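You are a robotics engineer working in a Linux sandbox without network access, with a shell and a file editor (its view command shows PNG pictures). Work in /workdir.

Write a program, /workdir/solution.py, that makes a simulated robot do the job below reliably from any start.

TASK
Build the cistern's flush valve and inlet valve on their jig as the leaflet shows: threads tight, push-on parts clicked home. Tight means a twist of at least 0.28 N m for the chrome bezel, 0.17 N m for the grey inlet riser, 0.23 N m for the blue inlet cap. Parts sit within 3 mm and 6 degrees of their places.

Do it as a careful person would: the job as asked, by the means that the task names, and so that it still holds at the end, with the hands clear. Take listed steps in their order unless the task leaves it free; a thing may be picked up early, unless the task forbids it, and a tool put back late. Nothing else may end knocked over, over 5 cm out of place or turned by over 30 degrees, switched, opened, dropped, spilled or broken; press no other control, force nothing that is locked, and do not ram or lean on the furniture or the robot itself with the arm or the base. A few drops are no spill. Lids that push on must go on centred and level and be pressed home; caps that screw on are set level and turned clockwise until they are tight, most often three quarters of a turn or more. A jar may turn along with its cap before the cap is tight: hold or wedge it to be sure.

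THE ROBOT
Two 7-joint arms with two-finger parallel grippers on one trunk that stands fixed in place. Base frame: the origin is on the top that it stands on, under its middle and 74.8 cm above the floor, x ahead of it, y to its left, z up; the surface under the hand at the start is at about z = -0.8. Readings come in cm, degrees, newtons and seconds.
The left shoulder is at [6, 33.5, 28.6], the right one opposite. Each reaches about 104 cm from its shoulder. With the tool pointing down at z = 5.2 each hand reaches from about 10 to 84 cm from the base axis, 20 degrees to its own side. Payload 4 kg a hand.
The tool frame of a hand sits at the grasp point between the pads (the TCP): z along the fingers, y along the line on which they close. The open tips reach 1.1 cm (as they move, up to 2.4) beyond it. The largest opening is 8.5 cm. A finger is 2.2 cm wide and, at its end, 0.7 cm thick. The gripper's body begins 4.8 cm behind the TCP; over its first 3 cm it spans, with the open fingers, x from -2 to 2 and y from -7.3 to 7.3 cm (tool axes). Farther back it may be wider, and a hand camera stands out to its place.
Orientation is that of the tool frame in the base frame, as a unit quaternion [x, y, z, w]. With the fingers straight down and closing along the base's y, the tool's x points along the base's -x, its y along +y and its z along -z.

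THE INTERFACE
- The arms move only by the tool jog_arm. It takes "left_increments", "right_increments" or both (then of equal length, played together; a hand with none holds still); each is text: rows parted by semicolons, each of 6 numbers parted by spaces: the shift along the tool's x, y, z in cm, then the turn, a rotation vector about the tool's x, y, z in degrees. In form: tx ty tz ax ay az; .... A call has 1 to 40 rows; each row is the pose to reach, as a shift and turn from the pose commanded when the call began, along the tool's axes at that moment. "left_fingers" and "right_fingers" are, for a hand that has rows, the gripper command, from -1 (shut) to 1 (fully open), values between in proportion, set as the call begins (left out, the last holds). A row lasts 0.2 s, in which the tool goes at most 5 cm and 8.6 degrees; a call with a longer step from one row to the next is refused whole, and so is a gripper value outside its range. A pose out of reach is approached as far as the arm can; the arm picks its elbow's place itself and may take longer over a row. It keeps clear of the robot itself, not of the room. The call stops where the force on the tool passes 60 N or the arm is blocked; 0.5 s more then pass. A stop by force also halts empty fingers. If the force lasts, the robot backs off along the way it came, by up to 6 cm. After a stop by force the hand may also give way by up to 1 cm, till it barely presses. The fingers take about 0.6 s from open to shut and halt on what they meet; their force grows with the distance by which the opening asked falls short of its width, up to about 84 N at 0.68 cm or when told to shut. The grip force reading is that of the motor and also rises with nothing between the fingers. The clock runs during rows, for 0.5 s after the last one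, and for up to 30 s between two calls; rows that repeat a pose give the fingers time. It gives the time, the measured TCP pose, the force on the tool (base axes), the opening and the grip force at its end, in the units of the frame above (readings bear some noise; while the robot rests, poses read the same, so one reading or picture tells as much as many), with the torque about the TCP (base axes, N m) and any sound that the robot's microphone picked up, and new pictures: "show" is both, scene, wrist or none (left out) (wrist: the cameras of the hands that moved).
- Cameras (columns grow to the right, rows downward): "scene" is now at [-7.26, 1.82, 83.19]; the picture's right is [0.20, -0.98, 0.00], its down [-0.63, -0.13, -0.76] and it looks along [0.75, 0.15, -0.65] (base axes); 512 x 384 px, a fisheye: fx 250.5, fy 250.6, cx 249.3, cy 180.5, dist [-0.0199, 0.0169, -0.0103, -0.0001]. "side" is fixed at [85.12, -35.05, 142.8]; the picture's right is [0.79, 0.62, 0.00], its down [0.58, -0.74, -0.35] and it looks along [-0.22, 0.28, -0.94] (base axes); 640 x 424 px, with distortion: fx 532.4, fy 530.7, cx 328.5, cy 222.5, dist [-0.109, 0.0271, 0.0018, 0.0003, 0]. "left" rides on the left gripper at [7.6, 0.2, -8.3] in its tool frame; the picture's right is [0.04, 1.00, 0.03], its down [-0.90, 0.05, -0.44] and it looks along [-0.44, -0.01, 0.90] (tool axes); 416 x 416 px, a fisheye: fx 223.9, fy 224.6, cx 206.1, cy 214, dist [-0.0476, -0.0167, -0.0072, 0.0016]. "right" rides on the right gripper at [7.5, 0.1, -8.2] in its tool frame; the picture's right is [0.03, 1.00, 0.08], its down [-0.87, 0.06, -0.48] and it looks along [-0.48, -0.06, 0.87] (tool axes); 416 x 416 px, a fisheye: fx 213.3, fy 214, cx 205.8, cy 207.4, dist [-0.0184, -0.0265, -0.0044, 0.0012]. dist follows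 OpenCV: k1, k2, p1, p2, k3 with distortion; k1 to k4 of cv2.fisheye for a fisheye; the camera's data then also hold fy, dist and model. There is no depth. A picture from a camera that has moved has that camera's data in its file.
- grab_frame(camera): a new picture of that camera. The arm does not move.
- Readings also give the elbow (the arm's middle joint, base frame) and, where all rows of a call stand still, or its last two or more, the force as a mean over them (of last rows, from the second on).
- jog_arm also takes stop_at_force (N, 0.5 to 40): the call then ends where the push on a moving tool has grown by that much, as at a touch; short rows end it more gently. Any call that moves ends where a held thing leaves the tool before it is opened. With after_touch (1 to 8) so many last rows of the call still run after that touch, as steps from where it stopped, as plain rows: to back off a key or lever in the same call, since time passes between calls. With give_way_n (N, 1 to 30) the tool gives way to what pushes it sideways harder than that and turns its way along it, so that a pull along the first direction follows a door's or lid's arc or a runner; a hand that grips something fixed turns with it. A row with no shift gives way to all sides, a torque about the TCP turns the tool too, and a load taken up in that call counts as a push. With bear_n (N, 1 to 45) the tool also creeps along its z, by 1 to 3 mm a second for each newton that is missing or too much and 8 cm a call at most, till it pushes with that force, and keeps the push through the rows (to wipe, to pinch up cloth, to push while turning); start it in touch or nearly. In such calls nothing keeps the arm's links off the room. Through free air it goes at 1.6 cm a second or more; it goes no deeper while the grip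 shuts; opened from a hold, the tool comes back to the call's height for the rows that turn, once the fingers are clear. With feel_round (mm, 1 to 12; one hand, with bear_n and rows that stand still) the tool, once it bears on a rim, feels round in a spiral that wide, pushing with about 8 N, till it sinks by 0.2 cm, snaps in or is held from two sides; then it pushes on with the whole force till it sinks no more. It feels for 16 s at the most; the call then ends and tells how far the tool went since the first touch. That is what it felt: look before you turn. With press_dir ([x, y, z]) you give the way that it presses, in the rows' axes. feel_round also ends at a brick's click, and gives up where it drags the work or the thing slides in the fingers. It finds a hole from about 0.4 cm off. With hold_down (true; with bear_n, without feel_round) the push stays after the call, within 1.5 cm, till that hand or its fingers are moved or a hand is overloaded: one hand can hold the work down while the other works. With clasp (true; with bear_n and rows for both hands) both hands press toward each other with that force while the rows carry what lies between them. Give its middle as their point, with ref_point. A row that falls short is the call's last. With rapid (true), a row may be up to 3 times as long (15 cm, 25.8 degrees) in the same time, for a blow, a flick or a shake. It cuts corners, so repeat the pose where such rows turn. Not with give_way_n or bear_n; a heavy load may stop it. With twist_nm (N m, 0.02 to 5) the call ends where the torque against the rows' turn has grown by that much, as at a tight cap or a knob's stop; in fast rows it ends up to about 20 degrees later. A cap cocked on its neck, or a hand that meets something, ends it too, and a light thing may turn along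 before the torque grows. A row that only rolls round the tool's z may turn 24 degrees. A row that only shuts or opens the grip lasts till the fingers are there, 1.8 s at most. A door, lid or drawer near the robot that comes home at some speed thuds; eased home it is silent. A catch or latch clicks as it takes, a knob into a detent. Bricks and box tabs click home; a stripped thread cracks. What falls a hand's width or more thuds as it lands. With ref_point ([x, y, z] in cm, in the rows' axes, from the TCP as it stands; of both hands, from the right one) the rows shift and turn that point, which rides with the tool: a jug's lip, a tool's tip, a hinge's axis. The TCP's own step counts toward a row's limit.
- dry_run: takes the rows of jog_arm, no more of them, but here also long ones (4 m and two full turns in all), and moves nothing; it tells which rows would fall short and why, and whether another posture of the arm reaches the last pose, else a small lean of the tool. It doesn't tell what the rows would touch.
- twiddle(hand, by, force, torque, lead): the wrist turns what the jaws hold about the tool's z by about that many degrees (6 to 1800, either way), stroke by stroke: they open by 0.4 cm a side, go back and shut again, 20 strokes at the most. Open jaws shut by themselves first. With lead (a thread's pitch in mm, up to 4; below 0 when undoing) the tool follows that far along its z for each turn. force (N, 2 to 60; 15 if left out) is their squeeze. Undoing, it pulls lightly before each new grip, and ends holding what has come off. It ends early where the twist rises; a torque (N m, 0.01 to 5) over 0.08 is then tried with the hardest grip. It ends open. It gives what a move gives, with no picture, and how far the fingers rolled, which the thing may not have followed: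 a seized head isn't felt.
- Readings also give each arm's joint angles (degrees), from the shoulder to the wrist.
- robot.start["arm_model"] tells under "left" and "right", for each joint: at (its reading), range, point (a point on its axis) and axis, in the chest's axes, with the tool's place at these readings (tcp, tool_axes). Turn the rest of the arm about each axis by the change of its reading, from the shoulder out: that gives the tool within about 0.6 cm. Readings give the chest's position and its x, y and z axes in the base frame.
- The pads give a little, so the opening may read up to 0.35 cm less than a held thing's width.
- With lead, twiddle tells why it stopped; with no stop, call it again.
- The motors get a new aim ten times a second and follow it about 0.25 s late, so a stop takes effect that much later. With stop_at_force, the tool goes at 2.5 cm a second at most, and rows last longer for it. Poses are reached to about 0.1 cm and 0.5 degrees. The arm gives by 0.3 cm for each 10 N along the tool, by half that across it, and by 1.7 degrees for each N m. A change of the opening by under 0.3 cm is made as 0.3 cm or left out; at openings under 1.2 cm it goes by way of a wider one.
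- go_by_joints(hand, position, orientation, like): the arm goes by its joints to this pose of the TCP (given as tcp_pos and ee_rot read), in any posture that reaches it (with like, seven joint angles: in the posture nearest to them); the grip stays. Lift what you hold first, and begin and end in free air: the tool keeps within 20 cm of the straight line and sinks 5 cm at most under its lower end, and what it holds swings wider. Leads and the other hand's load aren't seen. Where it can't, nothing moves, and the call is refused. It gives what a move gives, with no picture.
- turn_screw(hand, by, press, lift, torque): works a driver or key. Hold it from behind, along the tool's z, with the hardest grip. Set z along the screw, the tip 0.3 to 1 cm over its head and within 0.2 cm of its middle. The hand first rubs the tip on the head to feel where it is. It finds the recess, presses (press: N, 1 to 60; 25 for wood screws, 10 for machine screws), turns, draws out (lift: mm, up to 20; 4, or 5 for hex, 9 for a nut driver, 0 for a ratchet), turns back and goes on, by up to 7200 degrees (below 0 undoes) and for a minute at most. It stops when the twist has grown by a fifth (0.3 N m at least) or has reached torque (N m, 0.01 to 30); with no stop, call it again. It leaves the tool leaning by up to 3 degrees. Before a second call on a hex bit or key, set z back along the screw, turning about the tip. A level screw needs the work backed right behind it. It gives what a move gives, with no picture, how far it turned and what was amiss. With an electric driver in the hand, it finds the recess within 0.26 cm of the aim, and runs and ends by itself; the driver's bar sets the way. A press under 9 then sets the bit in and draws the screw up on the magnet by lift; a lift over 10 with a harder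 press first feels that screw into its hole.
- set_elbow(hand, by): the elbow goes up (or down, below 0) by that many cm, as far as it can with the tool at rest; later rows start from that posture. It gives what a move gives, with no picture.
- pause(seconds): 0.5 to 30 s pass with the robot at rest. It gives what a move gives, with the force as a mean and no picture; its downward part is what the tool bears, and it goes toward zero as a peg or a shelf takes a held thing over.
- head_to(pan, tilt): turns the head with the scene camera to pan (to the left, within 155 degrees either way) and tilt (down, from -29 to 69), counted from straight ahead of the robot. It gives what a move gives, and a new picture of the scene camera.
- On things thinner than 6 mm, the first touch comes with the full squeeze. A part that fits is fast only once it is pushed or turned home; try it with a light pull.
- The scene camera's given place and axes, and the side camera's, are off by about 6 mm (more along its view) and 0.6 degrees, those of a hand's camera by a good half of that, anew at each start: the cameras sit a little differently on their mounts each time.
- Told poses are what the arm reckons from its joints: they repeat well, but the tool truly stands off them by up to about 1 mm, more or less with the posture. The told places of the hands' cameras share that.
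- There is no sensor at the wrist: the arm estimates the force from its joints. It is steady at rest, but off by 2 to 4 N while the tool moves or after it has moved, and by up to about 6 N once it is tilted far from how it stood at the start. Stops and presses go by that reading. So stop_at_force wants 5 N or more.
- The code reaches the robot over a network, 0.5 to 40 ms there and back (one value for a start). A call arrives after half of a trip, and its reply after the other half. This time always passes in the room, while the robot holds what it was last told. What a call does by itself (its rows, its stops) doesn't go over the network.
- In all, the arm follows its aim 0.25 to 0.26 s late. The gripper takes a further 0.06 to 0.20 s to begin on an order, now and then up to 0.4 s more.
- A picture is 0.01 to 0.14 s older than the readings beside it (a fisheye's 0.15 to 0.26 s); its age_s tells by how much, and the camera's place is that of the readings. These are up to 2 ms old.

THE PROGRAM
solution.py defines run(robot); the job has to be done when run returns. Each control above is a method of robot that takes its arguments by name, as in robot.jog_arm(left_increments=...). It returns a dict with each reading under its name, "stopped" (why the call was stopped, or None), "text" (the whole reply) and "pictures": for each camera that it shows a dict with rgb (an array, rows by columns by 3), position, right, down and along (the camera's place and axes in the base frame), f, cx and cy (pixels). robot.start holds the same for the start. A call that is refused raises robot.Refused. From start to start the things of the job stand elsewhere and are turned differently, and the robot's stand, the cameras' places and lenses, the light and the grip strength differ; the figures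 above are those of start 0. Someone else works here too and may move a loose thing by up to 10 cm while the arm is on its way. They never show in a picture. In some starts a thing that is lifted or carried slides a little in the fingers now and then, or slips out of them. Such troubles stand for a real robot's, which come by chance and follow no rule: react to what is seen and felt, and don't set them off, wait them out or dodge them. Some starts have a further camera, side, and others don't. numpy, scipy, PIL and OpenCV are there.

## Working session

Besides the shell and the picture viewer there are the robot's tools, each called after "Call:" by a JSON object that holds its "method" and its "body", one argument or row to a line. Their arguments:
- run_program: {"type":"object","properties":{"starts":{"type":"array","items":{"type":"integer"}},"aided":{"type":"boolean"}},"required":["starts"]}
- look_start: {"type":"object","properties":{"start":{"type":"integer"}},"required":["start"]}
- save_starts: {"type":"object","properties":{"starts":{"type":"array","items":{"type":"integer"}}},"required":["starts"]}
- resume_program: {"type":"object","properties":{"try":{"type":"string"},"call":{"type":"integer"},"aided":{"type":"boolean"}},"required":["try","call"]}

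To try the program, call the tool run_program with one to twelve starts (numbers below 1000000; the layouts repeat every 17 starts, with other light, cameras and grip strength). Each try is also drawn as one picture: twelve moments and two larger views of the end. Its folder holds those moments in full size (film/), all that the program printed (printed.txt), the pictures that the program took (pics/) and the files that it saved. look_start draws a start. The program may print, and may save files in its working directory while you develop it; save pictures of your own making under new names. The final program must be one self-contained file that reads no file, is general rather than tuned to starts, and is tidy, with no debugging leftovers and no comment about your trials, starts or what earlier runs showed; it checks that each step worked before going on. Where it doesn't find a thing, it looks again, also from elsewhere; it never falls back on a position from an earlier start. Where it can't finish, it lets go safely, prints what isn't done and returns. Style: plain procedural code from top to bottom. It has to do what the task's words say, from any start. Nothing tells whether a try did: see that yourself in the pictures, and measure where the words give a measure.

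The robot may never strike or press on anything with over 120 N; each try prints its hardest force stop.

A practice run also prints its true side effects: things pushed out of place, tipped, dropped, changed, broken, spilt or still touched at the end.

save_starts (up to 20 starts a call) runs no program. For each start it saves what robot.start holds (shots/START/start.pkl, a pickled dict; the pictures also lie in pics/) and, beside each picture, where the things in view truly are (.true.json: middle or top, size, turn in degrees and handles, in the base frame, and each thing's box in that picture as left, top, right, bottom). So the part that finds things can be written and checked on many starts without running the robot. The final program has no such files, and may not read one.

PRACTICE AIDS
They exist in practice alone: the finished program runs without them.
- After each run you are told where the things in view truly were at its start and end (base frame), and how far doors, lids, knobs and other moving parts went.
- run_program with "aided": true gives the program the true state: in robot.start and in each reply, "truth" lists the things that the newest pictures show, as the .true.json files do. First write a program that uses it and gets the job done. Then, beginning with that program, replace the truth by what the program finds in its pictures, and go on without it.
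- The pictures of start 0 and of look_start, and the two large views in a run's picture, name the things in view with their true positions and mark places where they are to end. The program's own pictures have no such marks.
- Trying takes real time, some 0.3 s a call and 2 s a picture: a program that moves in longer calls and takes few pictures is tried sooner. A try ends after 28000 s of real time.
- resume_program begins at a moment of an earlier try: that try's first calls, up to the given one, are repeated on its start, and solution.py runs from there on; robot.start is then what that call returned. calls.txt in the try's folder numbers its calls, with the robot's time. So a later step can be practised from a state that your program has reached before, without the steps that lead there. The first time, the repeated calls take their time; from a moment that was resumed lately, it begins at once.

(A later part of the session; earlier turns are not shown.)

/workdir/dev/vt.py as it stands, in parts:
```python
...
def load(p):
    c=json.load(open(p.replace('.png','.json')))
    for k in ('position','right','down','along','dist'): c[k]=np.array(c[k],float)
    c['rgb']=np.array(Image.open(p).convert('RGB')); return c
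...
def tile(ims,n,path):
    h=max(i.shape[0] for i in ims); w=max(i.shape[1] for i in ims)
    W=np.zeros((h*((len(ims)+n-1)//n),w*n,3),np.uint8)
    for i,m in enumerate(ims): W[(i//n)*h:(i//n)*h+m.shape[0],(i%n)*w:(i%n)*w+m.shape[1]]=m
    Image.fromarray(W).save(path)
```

View /tmp/l0.png

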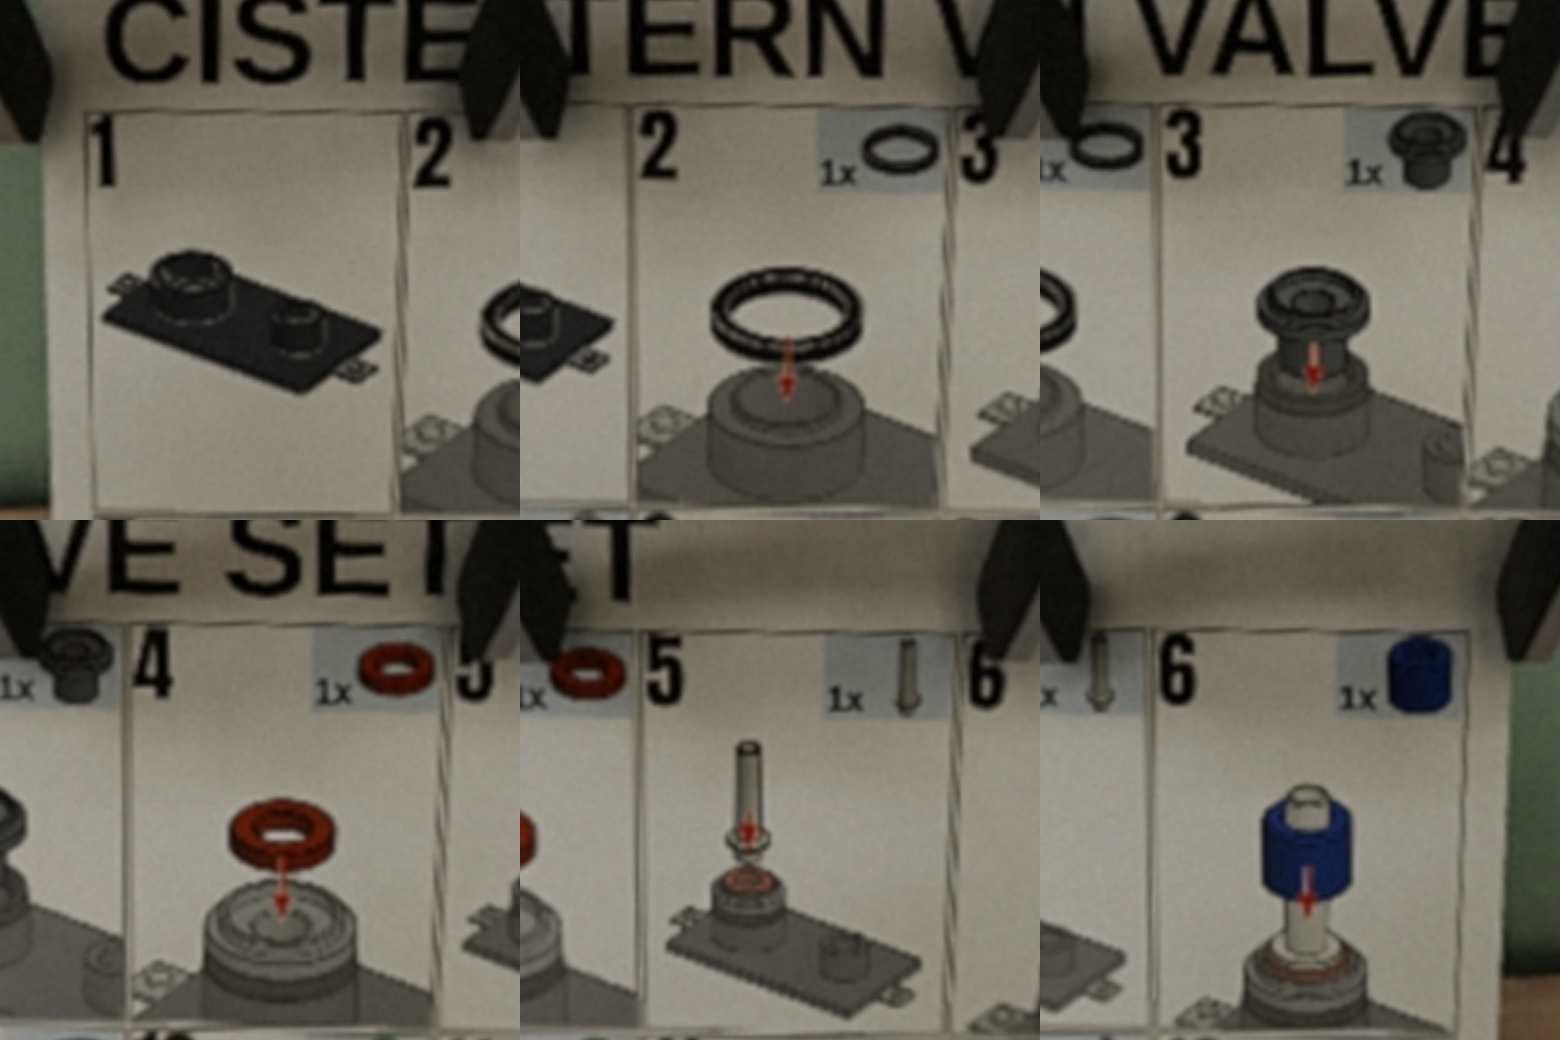

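View /tmp/l1.png

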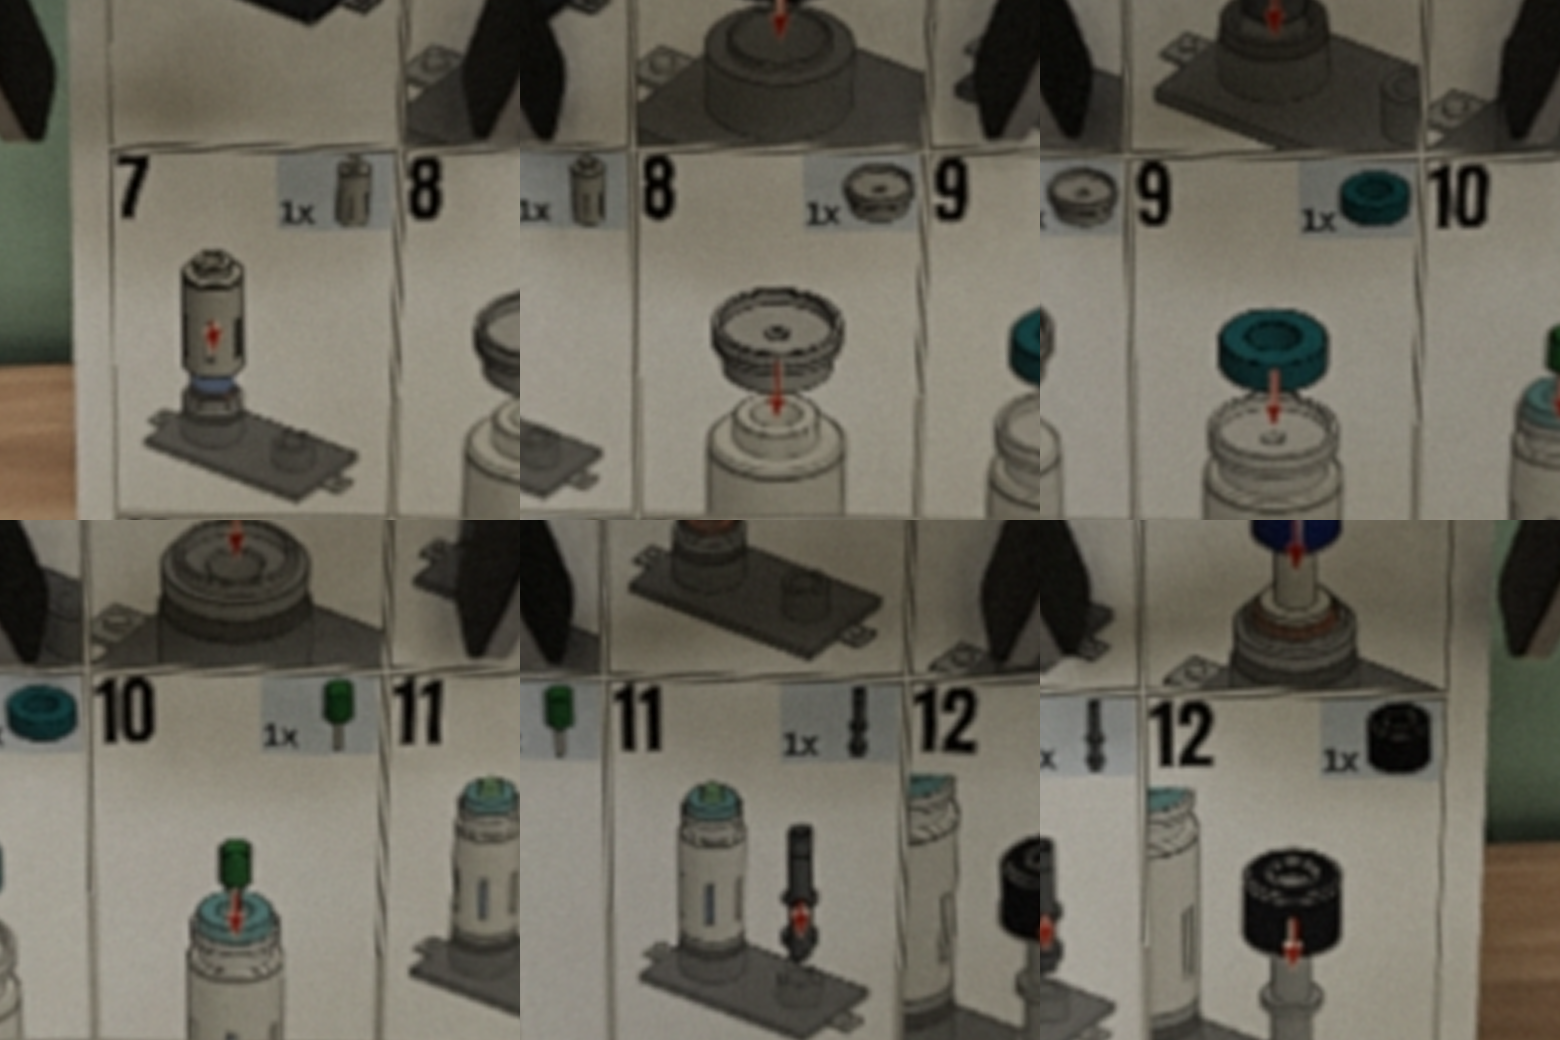

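View /tmp/l2.png

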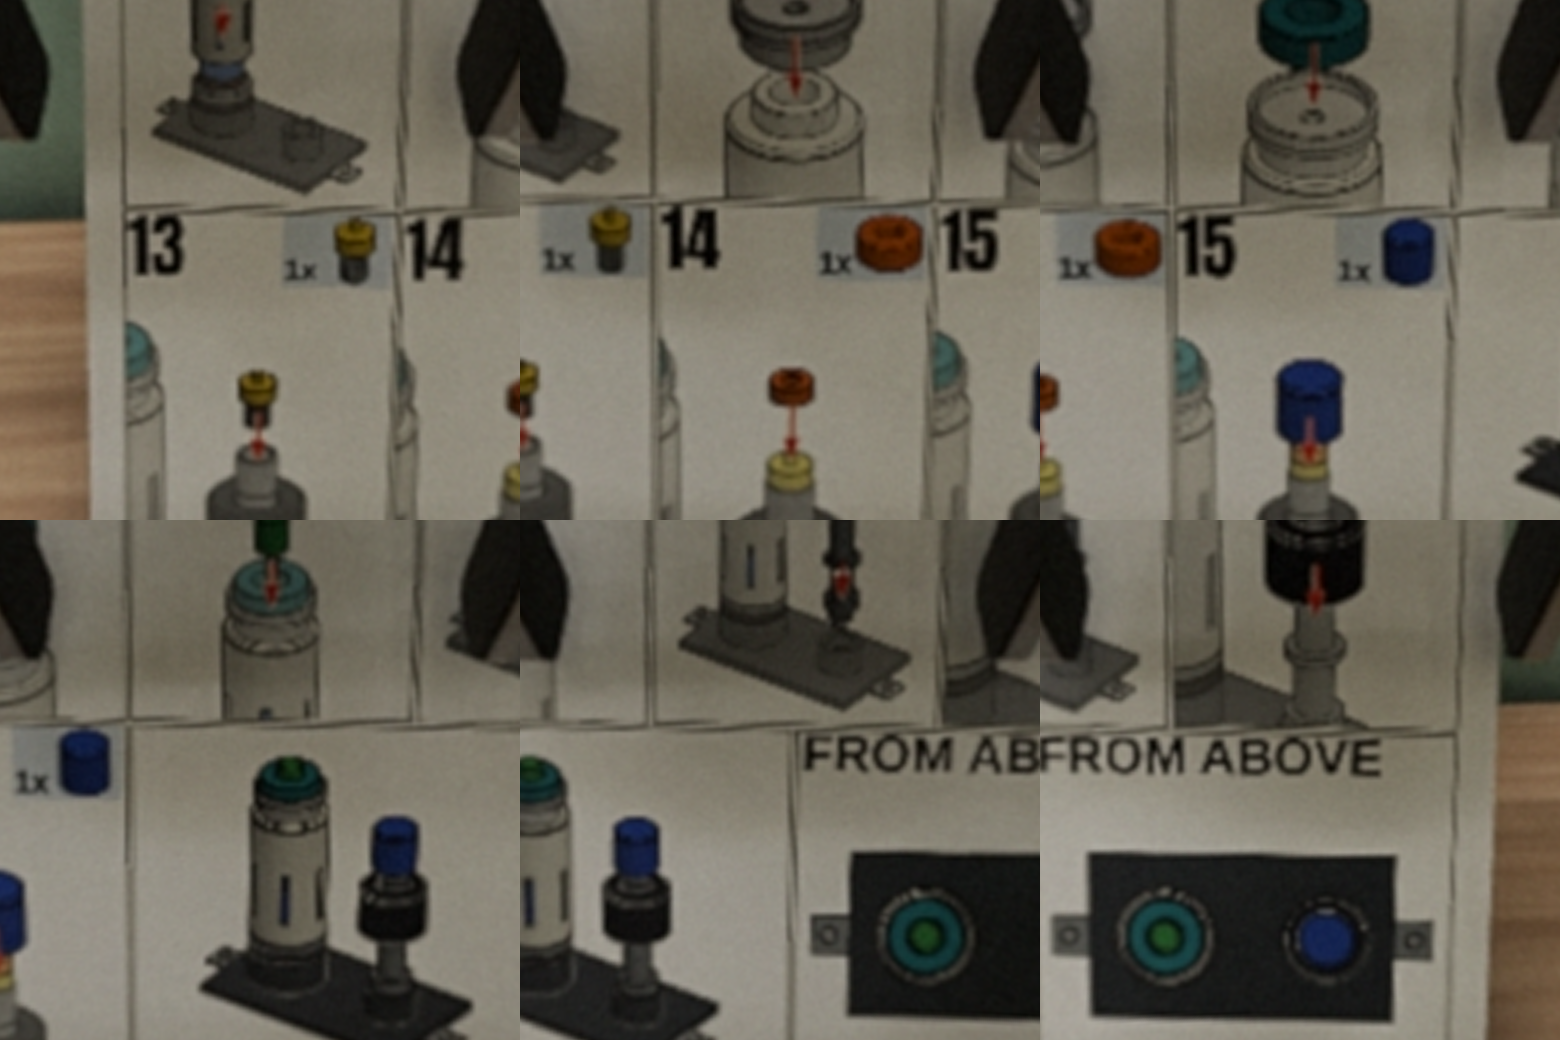

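```bash
cd /workdir && which gcc g++ cc; python3 -c "import torch" ; python3 -c "import mujoco"; python3 -c "import matplotlib; print('mpl')"; pip list 2>/dev/null | head -30
cat > dev/base1.py <<'E'
import numpy as np, cv2, pickle, time
from scipy.spatial.transform import Rotation as Rot

S = {'n': 0}
SH = {'left': np.array([6, 33., 28.56]), 'right': np.array([6, -33., 28.56])}
def note(r):
    S['r'] = r
    return r
def pose(h):
    r = S['r']
    return np.array(r[h+'_tcp_pos'], float), Rot.from_quat(r[h+'_ee_rot']).as_matrix()
def rz(a): return Rot.from_euler('z', a, degrees=True).as_matrix()
def ry(a): return Rot.from_euler('y', a, degrees=True).as_matrix()
def rx(a): return Rot.from_euler('x', a, degrees=True).as_matrix()
def wrap(a): return (a+180) % 360-180
def tool(heading, lean=0, side=0):
    return rz(heading) @ np.diag([1., -1, -1]) @ ry(lean) @ rx(side)
def azim(h, p): return np.degrees(np.arctan2(p[1]-SH[h][1], p[0]-SH[h][0]))
def split(R):
    z = R[:, 2]; ax = np.cross([0, 0, -1.], z); s = np.linalg.norm(ax)
    t = ax/max(s, 1e-9)*np.arctan2(s, -z[2])
    x = Rot.from_rotvec(-t).apply(R[:, 0])
    return t, np.degrees(np.arctan2(x[1], x[0]))
def fmt(rows): return '; '.join(' '.join('%.4f' % v for v in r) for r in rows)
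def fing(w): return float(np.clip(w/4.25-1, -1, 1))
def move(h, p, R=None, step=4.0, turn=7.5, width=None, **kw):
    p = np.array(p, float)
    p0, R0 = pose(h)
    if R is None: R = R0
    t0, f0 = split(R0); t1, f1 = split(R)
    a0 = azim(h, p0-31*R0[:, 2]); a1 = azim(h, p-31*R[:, 2])
    q = S['r'][h+'_joint angles']; j = q[6]*(1 if h == 'right' else -1)
    f0 = a0+j+wrap(f0-a0-j)
    f1 = a1+wrap(f1-a1) if abs(wrap(f1-f0)) > 3 or np.linalg.norm((p-p0)[:2]) > 3 else f0+wrap(f1-f0)
    n = int(max(1, np.ceil(np.linalg.norm(p-p0)/step), np.ceil((abs(f1-f0)+np.degrees(np.linalg.norm(t1-t0)))/turn)))
    way = [(p0+(p-p0)*s, Rot.from_rotvec(t0+(t1-t0)*s).as_matrix() @ tool(f0+(f1-f0)*s)) for s in np.arange(1, n+1)/n]
    if width is not None: kw[h+'_fingers'] = fing(width)
    m = 22 if abs(f1-f0) > 150 else 40
    for i in range(0, n, m):
        p0, R0 = pose(h)
        kw[h+'_increments'] = fmt([np.r_[R0.T @ (a-p0), Rot.from_matrix(R0.T @ B).as_rotvec(degrees=True)] for a, B in way[i:i+m]])
        r = note(S['robot'].jog_arm(**kw))
        if r['stopped']: break
    p1, R1 = pose(h)
    e = np.linalg.norm(p1-p); ea = np.degrees(Rot.from_matrix(R1.T@R).magnitude())
    if S.get('v') or r['stopped'] or e > 0.3 or ea > 1: print('move', h, np.round(p, 2), 'err', np.round(p1-p, 2), round(ea, 2), r['stopped'], r[h+'_joint angles'], r[h+'_contact_force'])
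    return r
def grip(h, w, n=1):
    return note(S['robot'].jog_arm(**{h+'_increments': fmt(np.zeros((n, 6))), h+'_fingers': fing(w)}))
def cam_in_tool(h):
    s = S['robot'].start
    c = s['pictures'][h]
    p = np.array(s[h+'_tcp_pos']); R = Rot.from_quat(s[h+'_ee_rot']).as_matrix()
    return R.T @ (c['position']-p), R.T @ np.c_[c['right'], c['down'], c['along']]
def tip(w): return 2.42-5.715*(1-np.sqrt(1-((w/2-0.5)/5.715)**2))
def grab(h, tag=''):
    r = S['robot'].grab_frame(camera=h)
    c = dict(r['pictures'][h]); c['hand'] = h; c['tag'] = tag; c['truth'] = r.get('truth')
    c['read'] = {k: v for k, v in S['r'].items() if k not in ('pictures', 'text', 'truth')}
    pickle.dump(c, open('v%03d_%s.pkl' % (S['n'], tag), 'wb')); S['n'] += 1
    return c
E
cat > dev/e2.py <<'E'
def run(robot):
    S['robot'] = robot; note(robot.start); S['v'] = 1
    T = {t['name']: t for t in robot.start['truth']}
    for h, sg in (('right', -1), ('left', 1)):
        move(h, [35, 35*sg, 33], tool(-sg*90))
    for h, sg in (('right', -1), ('left', 1)):
        c = np.array([31, -5., -0.8]); a = azim(h, c)
        for f, l, s, d in ((0, 0, 0, 25), (-135, 0, 0, 16), (-90, 25, 0, 16), (-45, 0, 20, 16), (0, -15, 0, 16), (45, 0, 0, 12), (90, 25, 0, 12), (135, 0, -20, 16)):
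            R = tool(a+f, l, s)
            move(h, c-d*R[:, 2], R)
            grab(h, 'cal')
        for f in (135, 45, -45):
            move(h, c+[0, 0, 11], tool(a+f)); move(h, c+[0, 0, 7]); grab(h, 'jig'); move(h, c+[0, 0, 11])
        move(h, [33, 14, 16], tool(azim(h, [33, 14])))
        if h == 'right':
            move(h, [33, 14, 16], tool(90))
            for w in (8.5, 6, 4, 2, 0):
                move(h, [33, 14, 3], width=w)
                r = grip(h, w); grab(h, 'open')
                r = move(h, [33, 14, -0.5], step=0.1, stop_at_force=6)
                r = note(robot.pause(seconds=0.5))
                print(w, r[h+'_width'], r[h+'_tcp_pos'], r[h+'_contact_force'], tip(w))
                move(h, [33, 14, 3])
            move(h, [33, 14, 18])
        move(h, [33, 14, 25])
        move(h, [35, 35*sg, 33], tool(-sg*90))
E
cat dev/base1.py dev/e2.py > solution.py
```

```text
which: no gcc in (/usr/local/sbin:/usr/local/bin:/usr/sbin:/usr/bin:/sbin:/bin)
which: no g++ in (/usr/local/sbin:/usr/local/bin:/usr/sbin:/usr/bin:/sbin:/bin)
which: no cc in (/usr/local/sbin:/usr/local/bin:/usr/sbin:/usr/bin:/sbin:/bin)
Traceback (most recent call last):
  File "<string>", line 1, in <module>
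    import torch
ModuleNotFoundError: No module named 'torch'
Traceback (most recent call last):
  File "<string>", line 1, in <module>
    import matplotlib; print('mpl')
    ^^^^^^^^^^^^^^^^^
ModuleNotFoundError: No module named 'matplotlib'
```

Call:
{"method": "run_program", "body": {
  "starts": [1],
  "aided": true
}}

```text
start 1: the program ran to its end; ended at 129 s after 96 calls; force stops 0; side effects: none; picture: runs/003_start1/film.png
truly, at the start (base frame, cm): black base gasket middle [38.3, -13.7, -0.4]; red flush seal middle [16.2, 26.5, -0.4]; white overflow tube middle [21.9, 10.9, 4.1], turned -35.0 degrees; blue float middle [30.4, 25.8, 0.9], turned -93.0 degrees; green centre button middle [43.8, 1.0, 1.5], turned 151.0 degrees; black float cup middle [17.2, -6.6, 1.1], turned 90.0 degrees; yellow inlet filter middle [26.2, -32.0, 0.7], turned 76.0 degrees; orange diaphragm middle [25.0, -20.6, -0.4], turned 47.0 degrees; grey valve seat middle [45.3, 28.1, 1.3], turned -49.0 degrees; white valve tower middle [28.5, 41.2, 1.9], turned -47.0 degrees; chrome bezel middle [45.4, 39.2, 0.2], turned 86.0 degrees; teal ring button middle [32.1, -22.1, -0.1], turned 90.0 degrees; grey inlet riser middle [42.4, -27.4, 7.2], turned -86.0 degrees; blue inlet cap middle [13.8, -18.6, 0.7], turned 144.0 degrees; leaflet middle [60.0, -12.4, 12.9], turned -90.0 degrees
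truly, at the end (base frame, cm): black base gasket middle [38.3, -13.7, -0.4]; red flush seal middle [16.2, 26.5, -0.4]; white overflow tube middle [21.9, 10.9, 4.1], turned -35.0 degrees; blue float middle [30.4, 25.8, 0.9], turned -93.0 degrees; green centre button middle [43.8, 1.0, 1.5], turned 151.0 degrees; black float cup middle [17.2, -6.6, 1.1], turned 90.0 degrees; yellow inlet filter middle [26.2, -32.0, 0.7], turned 76.0 degrees; orange diaphragm middle [25.0, -20.6, -0.4], turned 47.0 degrees; grey valve seat middle [45.3, 28.1, 1.3], turned -49.0 degrees; white valve tower middle [28.5, 41.2, 1.9], turned -47.0 degrees; chrome bezel middle [45.4, 39.2, 0.2], turned 86.0 degrees; teal ring button middle [32.1, -22.1, -0.1], turned 90.0 degrees; grey inlet riser middle [42.4, -27.4, 7.2], turned -86.0 degrees; blue inlet cap middle [13.8, -18.6, 0.7], turned 144.0 degrees; leaflet middle [60.0, -12.4, 12.9], turned -90.0 degrees
2.1, 77.9, 98.0] [-0.6, -0.6, -1.0]
move left [31.  -5.  24.2] err [0.05 0.1  0.05] 0.39 None [35.4, 26.3, -31.4, 88.9, 14.2, 68.7, -12.2] [-1.1, -0.5, 1.2]
move left [31.  -5.  15.2] err [ 0.04 -0.1  -0.02] 0.3 None [20.8, 44.5, -60.8, 96.7, 42.5, 65.1, 97.4] [-0.7, 0.7, 3.3]
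move left [36.65 -1.28 13.7 ] err [-0.04 -0.03 -0.04] 0.25 None [0.3, 53.6, -60.9, 91.3, 22.9, 61.6, 86.0] [0.3, -0.2, 1.6]
move left [25.64 -3.89 14.24] err [ 0.02 -0.07  0.01] 0.29 None [57.7, 24.4, -22.8, 117.3, 45.2, 40.9, -11.7] [-0.4, -0.6, 1.9]
move left [33.28 -8.46 14.65] err [0.02 0.06 0.01] 0.25 None [46.0, 46.6, -20.8, 71.3, 13.7, 79.9, -10.4] [-1.3, 1.2, 1.5]
move left [31.  -5.  11.2] err [-0.07  0.03 -0.01] 0.26 None [50.3, 33.2, -9.4, 101.1, 7.2, 46.0, -51.3] [-1.7, -0.5, 1.5]
move left [26.76 -7.79 10.08] err [ 0.1  -0.1  -0.01] 0.22 None [89.2, 40.9, 17.5, 95.9, 15.2, 53.8, -118.3] [-1.4, -0.7, 1.9]
move left [25.64 -3.89 14.24] err [-0.06  0.08  0.  ] 0.44 None [99.7, 23.9, 33.0, 119.4, 8.0, 29.5, -155.3] [0.8, -0.6, 1.5]
move left [31.  -5.  10.2] err [ 0.05 -0.03 -0.04] 0.11 None [64.9, 34.1, 12.6, 101.8, -9.9, 45.2, -125.7] [-1.7, 0.0, 0.7]
move left [31.  -5.   6.2] err [ 0.03  0.07 -0.01] 0.11 None [64.2, 38.1, 11.6, 103.9, -11.4, 39.0, -124.5] [-1.2, -0.8, 2.2]
move left [31.  -5.  10.2] err [-0.09 -0.01  0.09] 0.16 None [65.4, 33.9, 13.0, 101.9, -10.1, 45.5, -125.7] [-1.1, -0.6, 1.3]
move left [31.  -5.  10.2] err [-0.01 -0.03 -0.05] 0.26 None [49.3, 34.6, -11.0, 101.2, 9.1, 45.0, -53.2] [-1.0, -1.2, 1.3]
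move left [31.  -5.   6.2] err [ 0.06 -0.07  0.05] 0.11 None [50.0, 38.7, -9.9, 102.9, 10.1, 39.3, -54.0] [-0.7, -0.3, 1.2]
move left [31.  -5.  10.2] err [-0.03  0.06 -0.04] 0.2 None [49.4, 34.4, -10.8, 101.5, 9.0, 44.8, -53.0] [-1.8, -0.3, 1.8]
move left [31.  -5.  10.2] err [-0.01  0.05 -0.01] 0.35 None [32.9, 39.5, -36.3, 100.8, 29.4, 49.5, 19.4] [-0.6, 0.2, 0.0]
move left [31.  -5.   6.2] err [ 0.03 -0.06 -0.06] 0.2 None [35.0, 43.4, -33.2, 102.4, 32.4, 44.2, 16.9] [-1.9, 0.5, 2.4]
move left [31.  -5.  10.2] err [0.02 0.02 0.08] 0.16 None [33.1, 39.4, -36.0, 100.6, 29.1, 49.6, 19.5] [-2.1, -0.1, 2.0]
move left [33. 14. 16.] err [-0.12  0.05 -0.04] 0.42 None [15.9, 16.4, -23.4, 120.1, 9.1, 44.9, -10.0] [-0.3, -0.9, 2.4]
move left [33. 14. 25.] err [ 0.11 -0.07  0.04] 0.4 None [13.2, 8.2, -24.6, 109.6, 4.0, 62.7, -4.3] [-0.1, -0.2, 0.6]
move left [35. 35. 33.] err [-0.01  0.07  0.03] 0.3 None [-10.4, -1.9, -5.7, 104.1, -0.3, 78.1, 94.9] [-0.9, 0.0, 1.6]
```

Call:
{"method": "save_starts", "body": {
  "starts": [17,18,19,20,21,22,23,24,25,26,27,28,29,30,31,32,33,34,51,170000]
}}

```text
shots/17: start.pkl, pics/000_scene.true.json, pics/000_right.true.json, pics/000_left.true.json, pics/000_side.true.json
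shots/18: start.pkl, pics/000_scene.true.json, pics/000_right.true.json, pics/000_left.true.json, pics/000_side.true.json
shots/19: start.pkl, pics/000_scene.true.json, pics/000_right.true.json, pics/000_left.true.json, pics/000_side.true.json
shots/20: start.pkl, pics/000_scene.true.json, pics/000_right.true.json, pics/000_left.true.json, pics/000_side.true.json
shots/21: start.pkl, pics/000_scene.true.json, pics/000_right.true.json, pics/000_left.true.json, pics/000_side.true.json
shots/22: start.pkl, pics/000_scene.true.json, pics/000_right.true.json, pics/000_left.true.json, pics/000_side.true.json
shots/23: start.pkl, pics/000_scene.true.json, pics/000_right.true.json, pics/000_left.true.json, pics/000_side.true.json
shots/24: start.pkl, pics/000_scene.true.json, pics/000_right.true.json, pics/000_left.true.json, pics/000_side.true.json
shots/25: start.pkl, pics/000_scene.true.json, pics/000_right.true.json, pics/000_left.true.json, pics/000_side.true.json
shots/26: start.pkl, pics/000_scene.true.json, pics/000_right.true.json, pics/000_left.true.json, pics/000_side.true.json
shots/27: start.pkl, pics/000_scene.true.json, pics/000_right.true.json, pics/000_left.true.json, pics/000_side.true.json
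shots/28: start.pkl, pics/000_scene.true.json, pics/000_right.true.json, pics/000_left.true.json, pics/000_side.true.json
shots/29: start.pkl, pics/000_scene.true.json, pics/000_right.true.json, pics/000_left.true.json, pics/000_side.true.json
shots/30: start.pkl, pics/000_scene.true.json, pics/000_right.true.json, pics/000_left.true.json, pics/000_side.true.json
shots/31: start.pkl, pics/000_scene.true.json, pics/000_right.true.json, pics/000_left.true.json, pics/000_side.true.json
shots/32: start.pkl, pics/000_scene.true.json, pics/000_right.true.json, pics/000_left.true.json, pics/000_side.true.json
shots/33: start.pkl, pics/000_scene.true.json, pics/000_right.true.json, pics/000_left.true.json, pics/000_side.true.json
shots/34: start.pkl, pics/000_scene.true.json, pics/000_right.true.json, pics/000_left.true.json, pics/000_side.true.json
shots/51: start.pkl, pics/000_scene.true.json, pics/000_right.true.json, pics/000_left.true.json, pics/000_side.true.json
shots/170000: start.pkl, pics/000_scene.true.json, pics/000_right.true.json, pics/000_left.true.json, pics/000_side.true.json
```

```bash
cd /workdir && head -50 runs/003_start1/printed.txt | cut -c1-170 | sed -n '3,10p;21,42p'; cat > /tmp/a.py <<'E'
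import pickle, json, numpy as np, glob
def tr(i):
    T={}
    for f in glob.glob(f'shots/{i}/pics/*.true.json'):
        for t in json.load(open(f))['things']: T[t['name']]=t
    return T
for i in list(range(17,35))+[51,170000]:
    A,B=tr(i),tr(i%17)
    d=[(n.split()[-1],np.round(np.subtract(A[n]['centre'],B[n]['centre']),1).tolist(),A[n].get('tilt'),B[n].get('tilt')) for n in A if np.linalg.norm(np.subtract(A[n]['centre'],B[n]['centre']))>0.3 or A[n].get('tilt')!=B[n].get('tilt')]
    print(i,A['white valve tower']['size'],B['white valve tower']['size'],len(d),d[:3])
for i in range(17):
    s=pickle.load(open(f'shots/{i}/start.pkl','rb'))
    print(i,s['left_tcp_pos'],s['right_tcp_pos'],s['left_joint angles'][6],s['right_joint angles'][6],s['head pan, tilt'],s['pictures']['scene']['position'])
E
python3 /tmp/a.py
```

```text
move right [31.  -5.  24.2] err [ 0.14  0.05 -0.1 ] 0.35 None [29.0, 15.3, -24.0, 103.1, 7.1, 63.3, -7.5] [-0.8, -0.6, -0.6]
move right [31.  -5.  15.2] err [-0.01 -0.03  0.  ] 0.4 None [51.4, 20.6, 4.6, 113.4, -2.6, 46.1, -132.3] [-0.8, 0.0, -0.6]
move right [25.96 -0.5  13.7 ] err [-0.06  0.03  0.08] 0.48 None [77.7, 30.1, 2.2, 107.4, 25.5, 57.1, -133.9] [-0.9, -1.9, -1.8]
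move right [ 31.31 -10.46  14.24] err [ 0.05 -0.04 -0.02] 0.25 None [-15.7, 23.2, -51.3, 129.4, 1.3, 25.9, -29.7] [-1.5, 0.5, -0.5]
move right [33.76 -1.91 14.65] err [ 0.03 -0.03 -0.  ] 0.26 None [23.7, 42.4, -41.4, 89.5, 24.1, 73.9, -22.3] [-0.8, -0.8, -0.6]
move right [31.  -5.  11.2] err [-0.06  0.04  0.  ] 0.32 None [11.5, 36.8, -53.7, 115.0, 40.3, 48.7, 5.0] [0.2, -0.4, -0.5]
move right [34.78 -8.38 10.08] err [-0.02 -0.04 -0.09] 0.47 None [-20.1, 62.5, -76.1, 109.3, 42.1, 57.1, 67.9] [-2.1, 0.9, -0.8]
move right [ 31.31 -10.46  14.24] err [0.03 0.   0.  ] 0.45 None [-29.0, 54.3, -92.3, 129.1, 60.9, 50.2, 87.4] [-0.4, -0.5, -0.6]
move right [33. 14. 16.] err [-0.02  0.01  0.03] 0.16 None [34.5, 48.7, -50.9, 77.5, 38.0, 71.2, 2.4] [-1.5, -0.6, -0.8]
move right [33. 14.  3.] err [0.18 0.01 0.33] 0.74 None [36.7, 57.9, -44.3, 84.7, 46.1, 56.1, -4.1] [0.1, -2.1, 6.2]
move right [33.  14.  -0.5] err [0.47 0.06 3.67] 0.93 stopped in row 7 (right hand): the force on the tool changed by as much as was asked; the commanded pose now lies on
8.5 8.55 [33.5, 14.06, 3.17] [-2.4, -1.0, 2.7] 1.0176239112633048
move right [33. 14.  3.] err [0.11 0.06 0.24] 0.36 None [37.6, 57.2, -43.1, 85.8, 46.9, 54.9, -5.9] [0.0, -0.6, 5.1]
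move right [33. 14.  3.] err [-0.14 -0.12 -0.29] 0.69 None [37.5, 57.7, -43.1, 85.9, 46.8, 54.6, -5.7] [-0.8, -0.6, -0.8]
move right [33.  14.  -0.5] err [-0.03 -0.04  1.67] 0.11 stopped in row 20 (right hand): the force on the tool changed by as much as was asked; the commanded pose now lie
6 6.04 [32.98, 13.97, 1.18] [-0.3, -1.0, 1.1] 1.8441852467098323
move right [33. 14.  3.] err [-0.01  0.01  0.  ] 0.0 None [37.6, 57.4, -43.0, 85.5, 46.2, 54.9, -5.1] [-1.8, 0.0, -0.9]
move right [33. 14.  3.] err [-0.01  0.01  0.  ] 0.0 None [37.6, 57.4, -43.0, 85.5, 46.2, 54.9, -5.1] [-1.8, 0.1, -1.3]
move right [33.  14.  -0.5] err [-0.02  0.04  2.01] 0.11 stopped in row 20 (right hand): the force on the tool changed by as much as was asked; the commanded pose now lie
4 4.03 [32.99, 14.05, 1.52] [-1.7, -1.2, 0.2] 2.219637340750523
move right [33. 14.  3.] err [-0.01 -0.04 -0.04] 0.0 None [37.7, 57.3, -42.6, 85.7, 46.0, 54.6, -5.0] [-0.9, -0.5, -1.8]
move right [33. 14.  3.] err [-0.04 -0.02 -0.04] 0.0 None [37.7, 57.3, -42.6, 85.7, 46.0, 54.6, -5.0] [-1.0, -0.6, -2.0]
move right [33.  14.  -0.5] err [0.   0.   2.15] 0.0 stopped in row 17 (right hand): the force on the tool changed by as much as was asked; the commanded pose now lies on
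2 2.05 [33.0, 14.01, 1.65] [0.9, -0.8, -0.1] 2.398085718659082
move right [33. 14.  3.] err [0.07 0.03 0.01] 0.0 None [37.8, 57.2, -42.4, 85.5, 45.7, 54.6, -4.7] [0.6, -1.2, -1.5]
move right [33. 14.  3.] err [-0.06 -0.04 -0.01] 0.11 None [37.8, 57.1, -42.3, 85.8, 45.8, 54.4, -4.9] [0.4, -1.1, -1.1]
move right [33.  14.  -0.5] err [-0.02 -0.05  2.11] 0.0 stopped in row 18 (right hand): the force on the tool changed by as much as was asked; the commanded pose now lies
0 0.0 [32.99, 13.96, 1.61] [-0.8, -0.2, -0.5] 2.398085718659082
move right [33. 14.  3.] err [-0.05 -0.01 -0.02] 0.0 None [38.0, 57.1, -42.1, 85.7, 45.5, 54.3, -4.7] [-2.1, -0.3, -1.7]
move right [33. 14. 18.] err [ 0.01 -0.03  0.09] 0.23 None [35.4, 45.9, -49.3, 77.2, 36.3, 71.9, 2.7] [0.1, 0.2, -2.0]
17 [5.6, 5.6, 11.3] [5.6, 5.6, 11.3] 1 [('button', [-2.4, -0.4, 1.5], 180, 90)]
18 [5.4, 5.4, 10.8] [5.4, 5.4, 10.8] 0 []
19 [5.8, 5.8, 11.5] [5.8, 5.8, 11.5] 0 []
20 [5.7, 5.7, 11.5] [5.7, 5.7, 11.5] 0 []
21 [5.8, 5.8, 11.5] [5.8, 5.8, 11.5] 0 []
22 [5.7, 5.7, 11.3] [5.7, 5.7, 11.3] 0 []
23 [5.8, 5.8, 11.6] [5.8, 5.8, 11.6] 1 [('button', [-0.3, 0.1, 0.0], 90, 90)]
24 [5.5, 5.5, 11.1] [5.5, 5.5, 11.1] 0 []
25 [5.5, 5.5, 11.1] [5.5, 5.5, 11.1] 0 []
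26 [5.5, 5.5, 11.0] [5.5, 5.5, 11.0] 0 []
27 [5.4, 5.4, 10.8] [5.4, 5.4, 10.8] 0 []
28 [5.8, 5.8, 11.6] [5.8, 5.8, 11.6] 0 []
29 [5.4, 5.4, 10.9] [5.4, 5.4, 10.9] 0 []
30 [5.5, 5.5, 11.0] [5.5, 5.5, 11.0] 1 [('filter', [-0.4, 0.2, 0.0], 79, 79)]
31 [5.7, 5.7, 11.4] [5.7, 5.7, 11.4] 0 []
32 [5.7, 5.7, 11.4] [5.7, 5.7, 11.4] 0 []
33 [5.6, 5.6, 11.1] [5.6, 5.6, 11.1] 0 []
34 [5.6, 5.6, 11.3] [5.6, 5.6, 11.3] 1 [('button', [-3.3, 0.1, 1.5], 180, 90)]
51 [5.6, 5.6, 11.3] [5.6, 5.6, 11.3] 1 [('button', [1.5, 0.4, 0.0], 90, 90)]
170000 [5.6, 5.6, 11.3] [5.6, 5.6, 11.3] 1 [('button', [2.1, -0.7, 0.0], 90, 90)]
0 [42.79, 16.91, 32.82] [49.01, -23.51, 27.61] 149.8 138.1 [11.7, 40.3] [-7.26  1.82 83.19]
1 [43.28, 15.51, 25.71] [41.77, -19.3, 27.44] 140.6 141.7 [25.7, 52.4] [-8.95  3.39 81.41]
2 [42.83, 16.8, 34.25] [43.15, -15.82, 34.29] 149.6 144.1 [7.8, 42.8] [-7.35  1.18 82.8 ]
3 [43.01, 16.16, 27.17] [45.2, -30.31, 33.88] 142.4 145.3 [20.5, 63.2] [-9.85  2.3  80.05]
4 [45.1, 9.08, 26.79] [44.05, -37.33, 29.48] 139.0 -143.5 [-23.0, 54.0] [-8.95 -3.   81.2 ]
5 [43.17, 15.7, 34.12] [41.3, -20.17, 33.78] 144.4 144.6 [-23.9, 59.5] [-9.59 -2.84 80.49]
6 [54.26, 3.3, 29.47] [44.06, -40.16, 28.73] 142.0 -139.2 [-15.8, 55.8] [-8.83 -2.03 80.95]
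7 [39.19, 24.17, 34.49] [37.49, -3.09, 29.26] 157.7 134.8 [-12.3, 63.5] [-9.63 -1.39 80.02]
8 [42.85, 16.62, 25.37] [43.87, -13.88, 33.0] 141.3 141.5 [-31.6, 65.1] [-10.63  -3.3   79.83]
9 [41.74, 19.37, 34.48] [48.87, -23.72, 24.51] 134.2 147.2 [-8.7, 57.5] [-8.82 -1.09 80.74]
10 [43.13, 15.89, 32.32] [41.77, -19.22, 34.72] 147.7 144.2 [-7.7, 44.5] [-7.49 -1.15 82.55]
11 [45.2, 8.69, 33.62] [48.9, -23.75, 26.45] 140.9 147.7 [-31.8, 68.8] [-11.07  -3.06  79.46]
12 [54.33, 42.21, 24.5] [43.68, -14.33, 30.61] -159.4 141.1 [36.8, 37.8] [-8.7   5.46 83.58]
13 [54.02, 5.78, 31.39] [48.1, -40.21, 29.72] 143.1 -142.5 [-24.6, 50.0] [-8.65 -3.36 81.74]
14 [57.07, 8.42, 28.42] [36.42, -28.15, 33.75] 142.1 131.9 [2.9, 64.1] [-9.57  0.32 79.95]
15 [42.78, 16.85, 31.43] [41.54, -19.84, 26.9] 149.1 141.3 [-14.4, 68.8] [-10.38  -1.45  79.45]
16 [37.58, -0.51, 26.97] [49.22, -41.08, 24.39] 128.9 -139.7 [27.2, 68.8] [-10.84   2.65  79.45]
```

```bash
cd /workdir && cat >> dev/vt.py <<'E'
import pickle
def views(run,pat='*'):
    return [dict(pickle.load(open(f,'rb')),file=f) for f in sorted(glob.glob(f'/workdir/runs/{run}*/v*_{pat}.pkl'))]
E
python3 - <<'E'
import sys; sys.path.insert(0,'/workdir/dev')
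from vt import *
V=views('003')
tile([V[i]['rgb'] for i in (0,1,2,6,8,9,10,11,13,15,24,25)],4,'/tmp/t.png')
print({k:v for k,v in V[0].items() if k not in('rgb','truth','read')})
E
```

```text
{'position': array([36.3 ,  1.12, 32.53]), 'right': array([ 0.735 , -0.6755, -0.0594]), 'down': array([-0.599 , -0.688 ,  0.4097]), 'along': array([-0.3176, -0.2655, -0.9102]), 'f': 200.1, 'cx': 209.5, 'cy': 213.8, 'fy': 200.7, 'dist': array([ 0.0405, -0.0172, -0.0023,  0.0012]), 'model': 'fisheye', 'age_s': 0.239, 'hand': 'right', 'tag': 'cal', 'file': '/workdir/runs/003_start1/v000_cal.pkl'}
```

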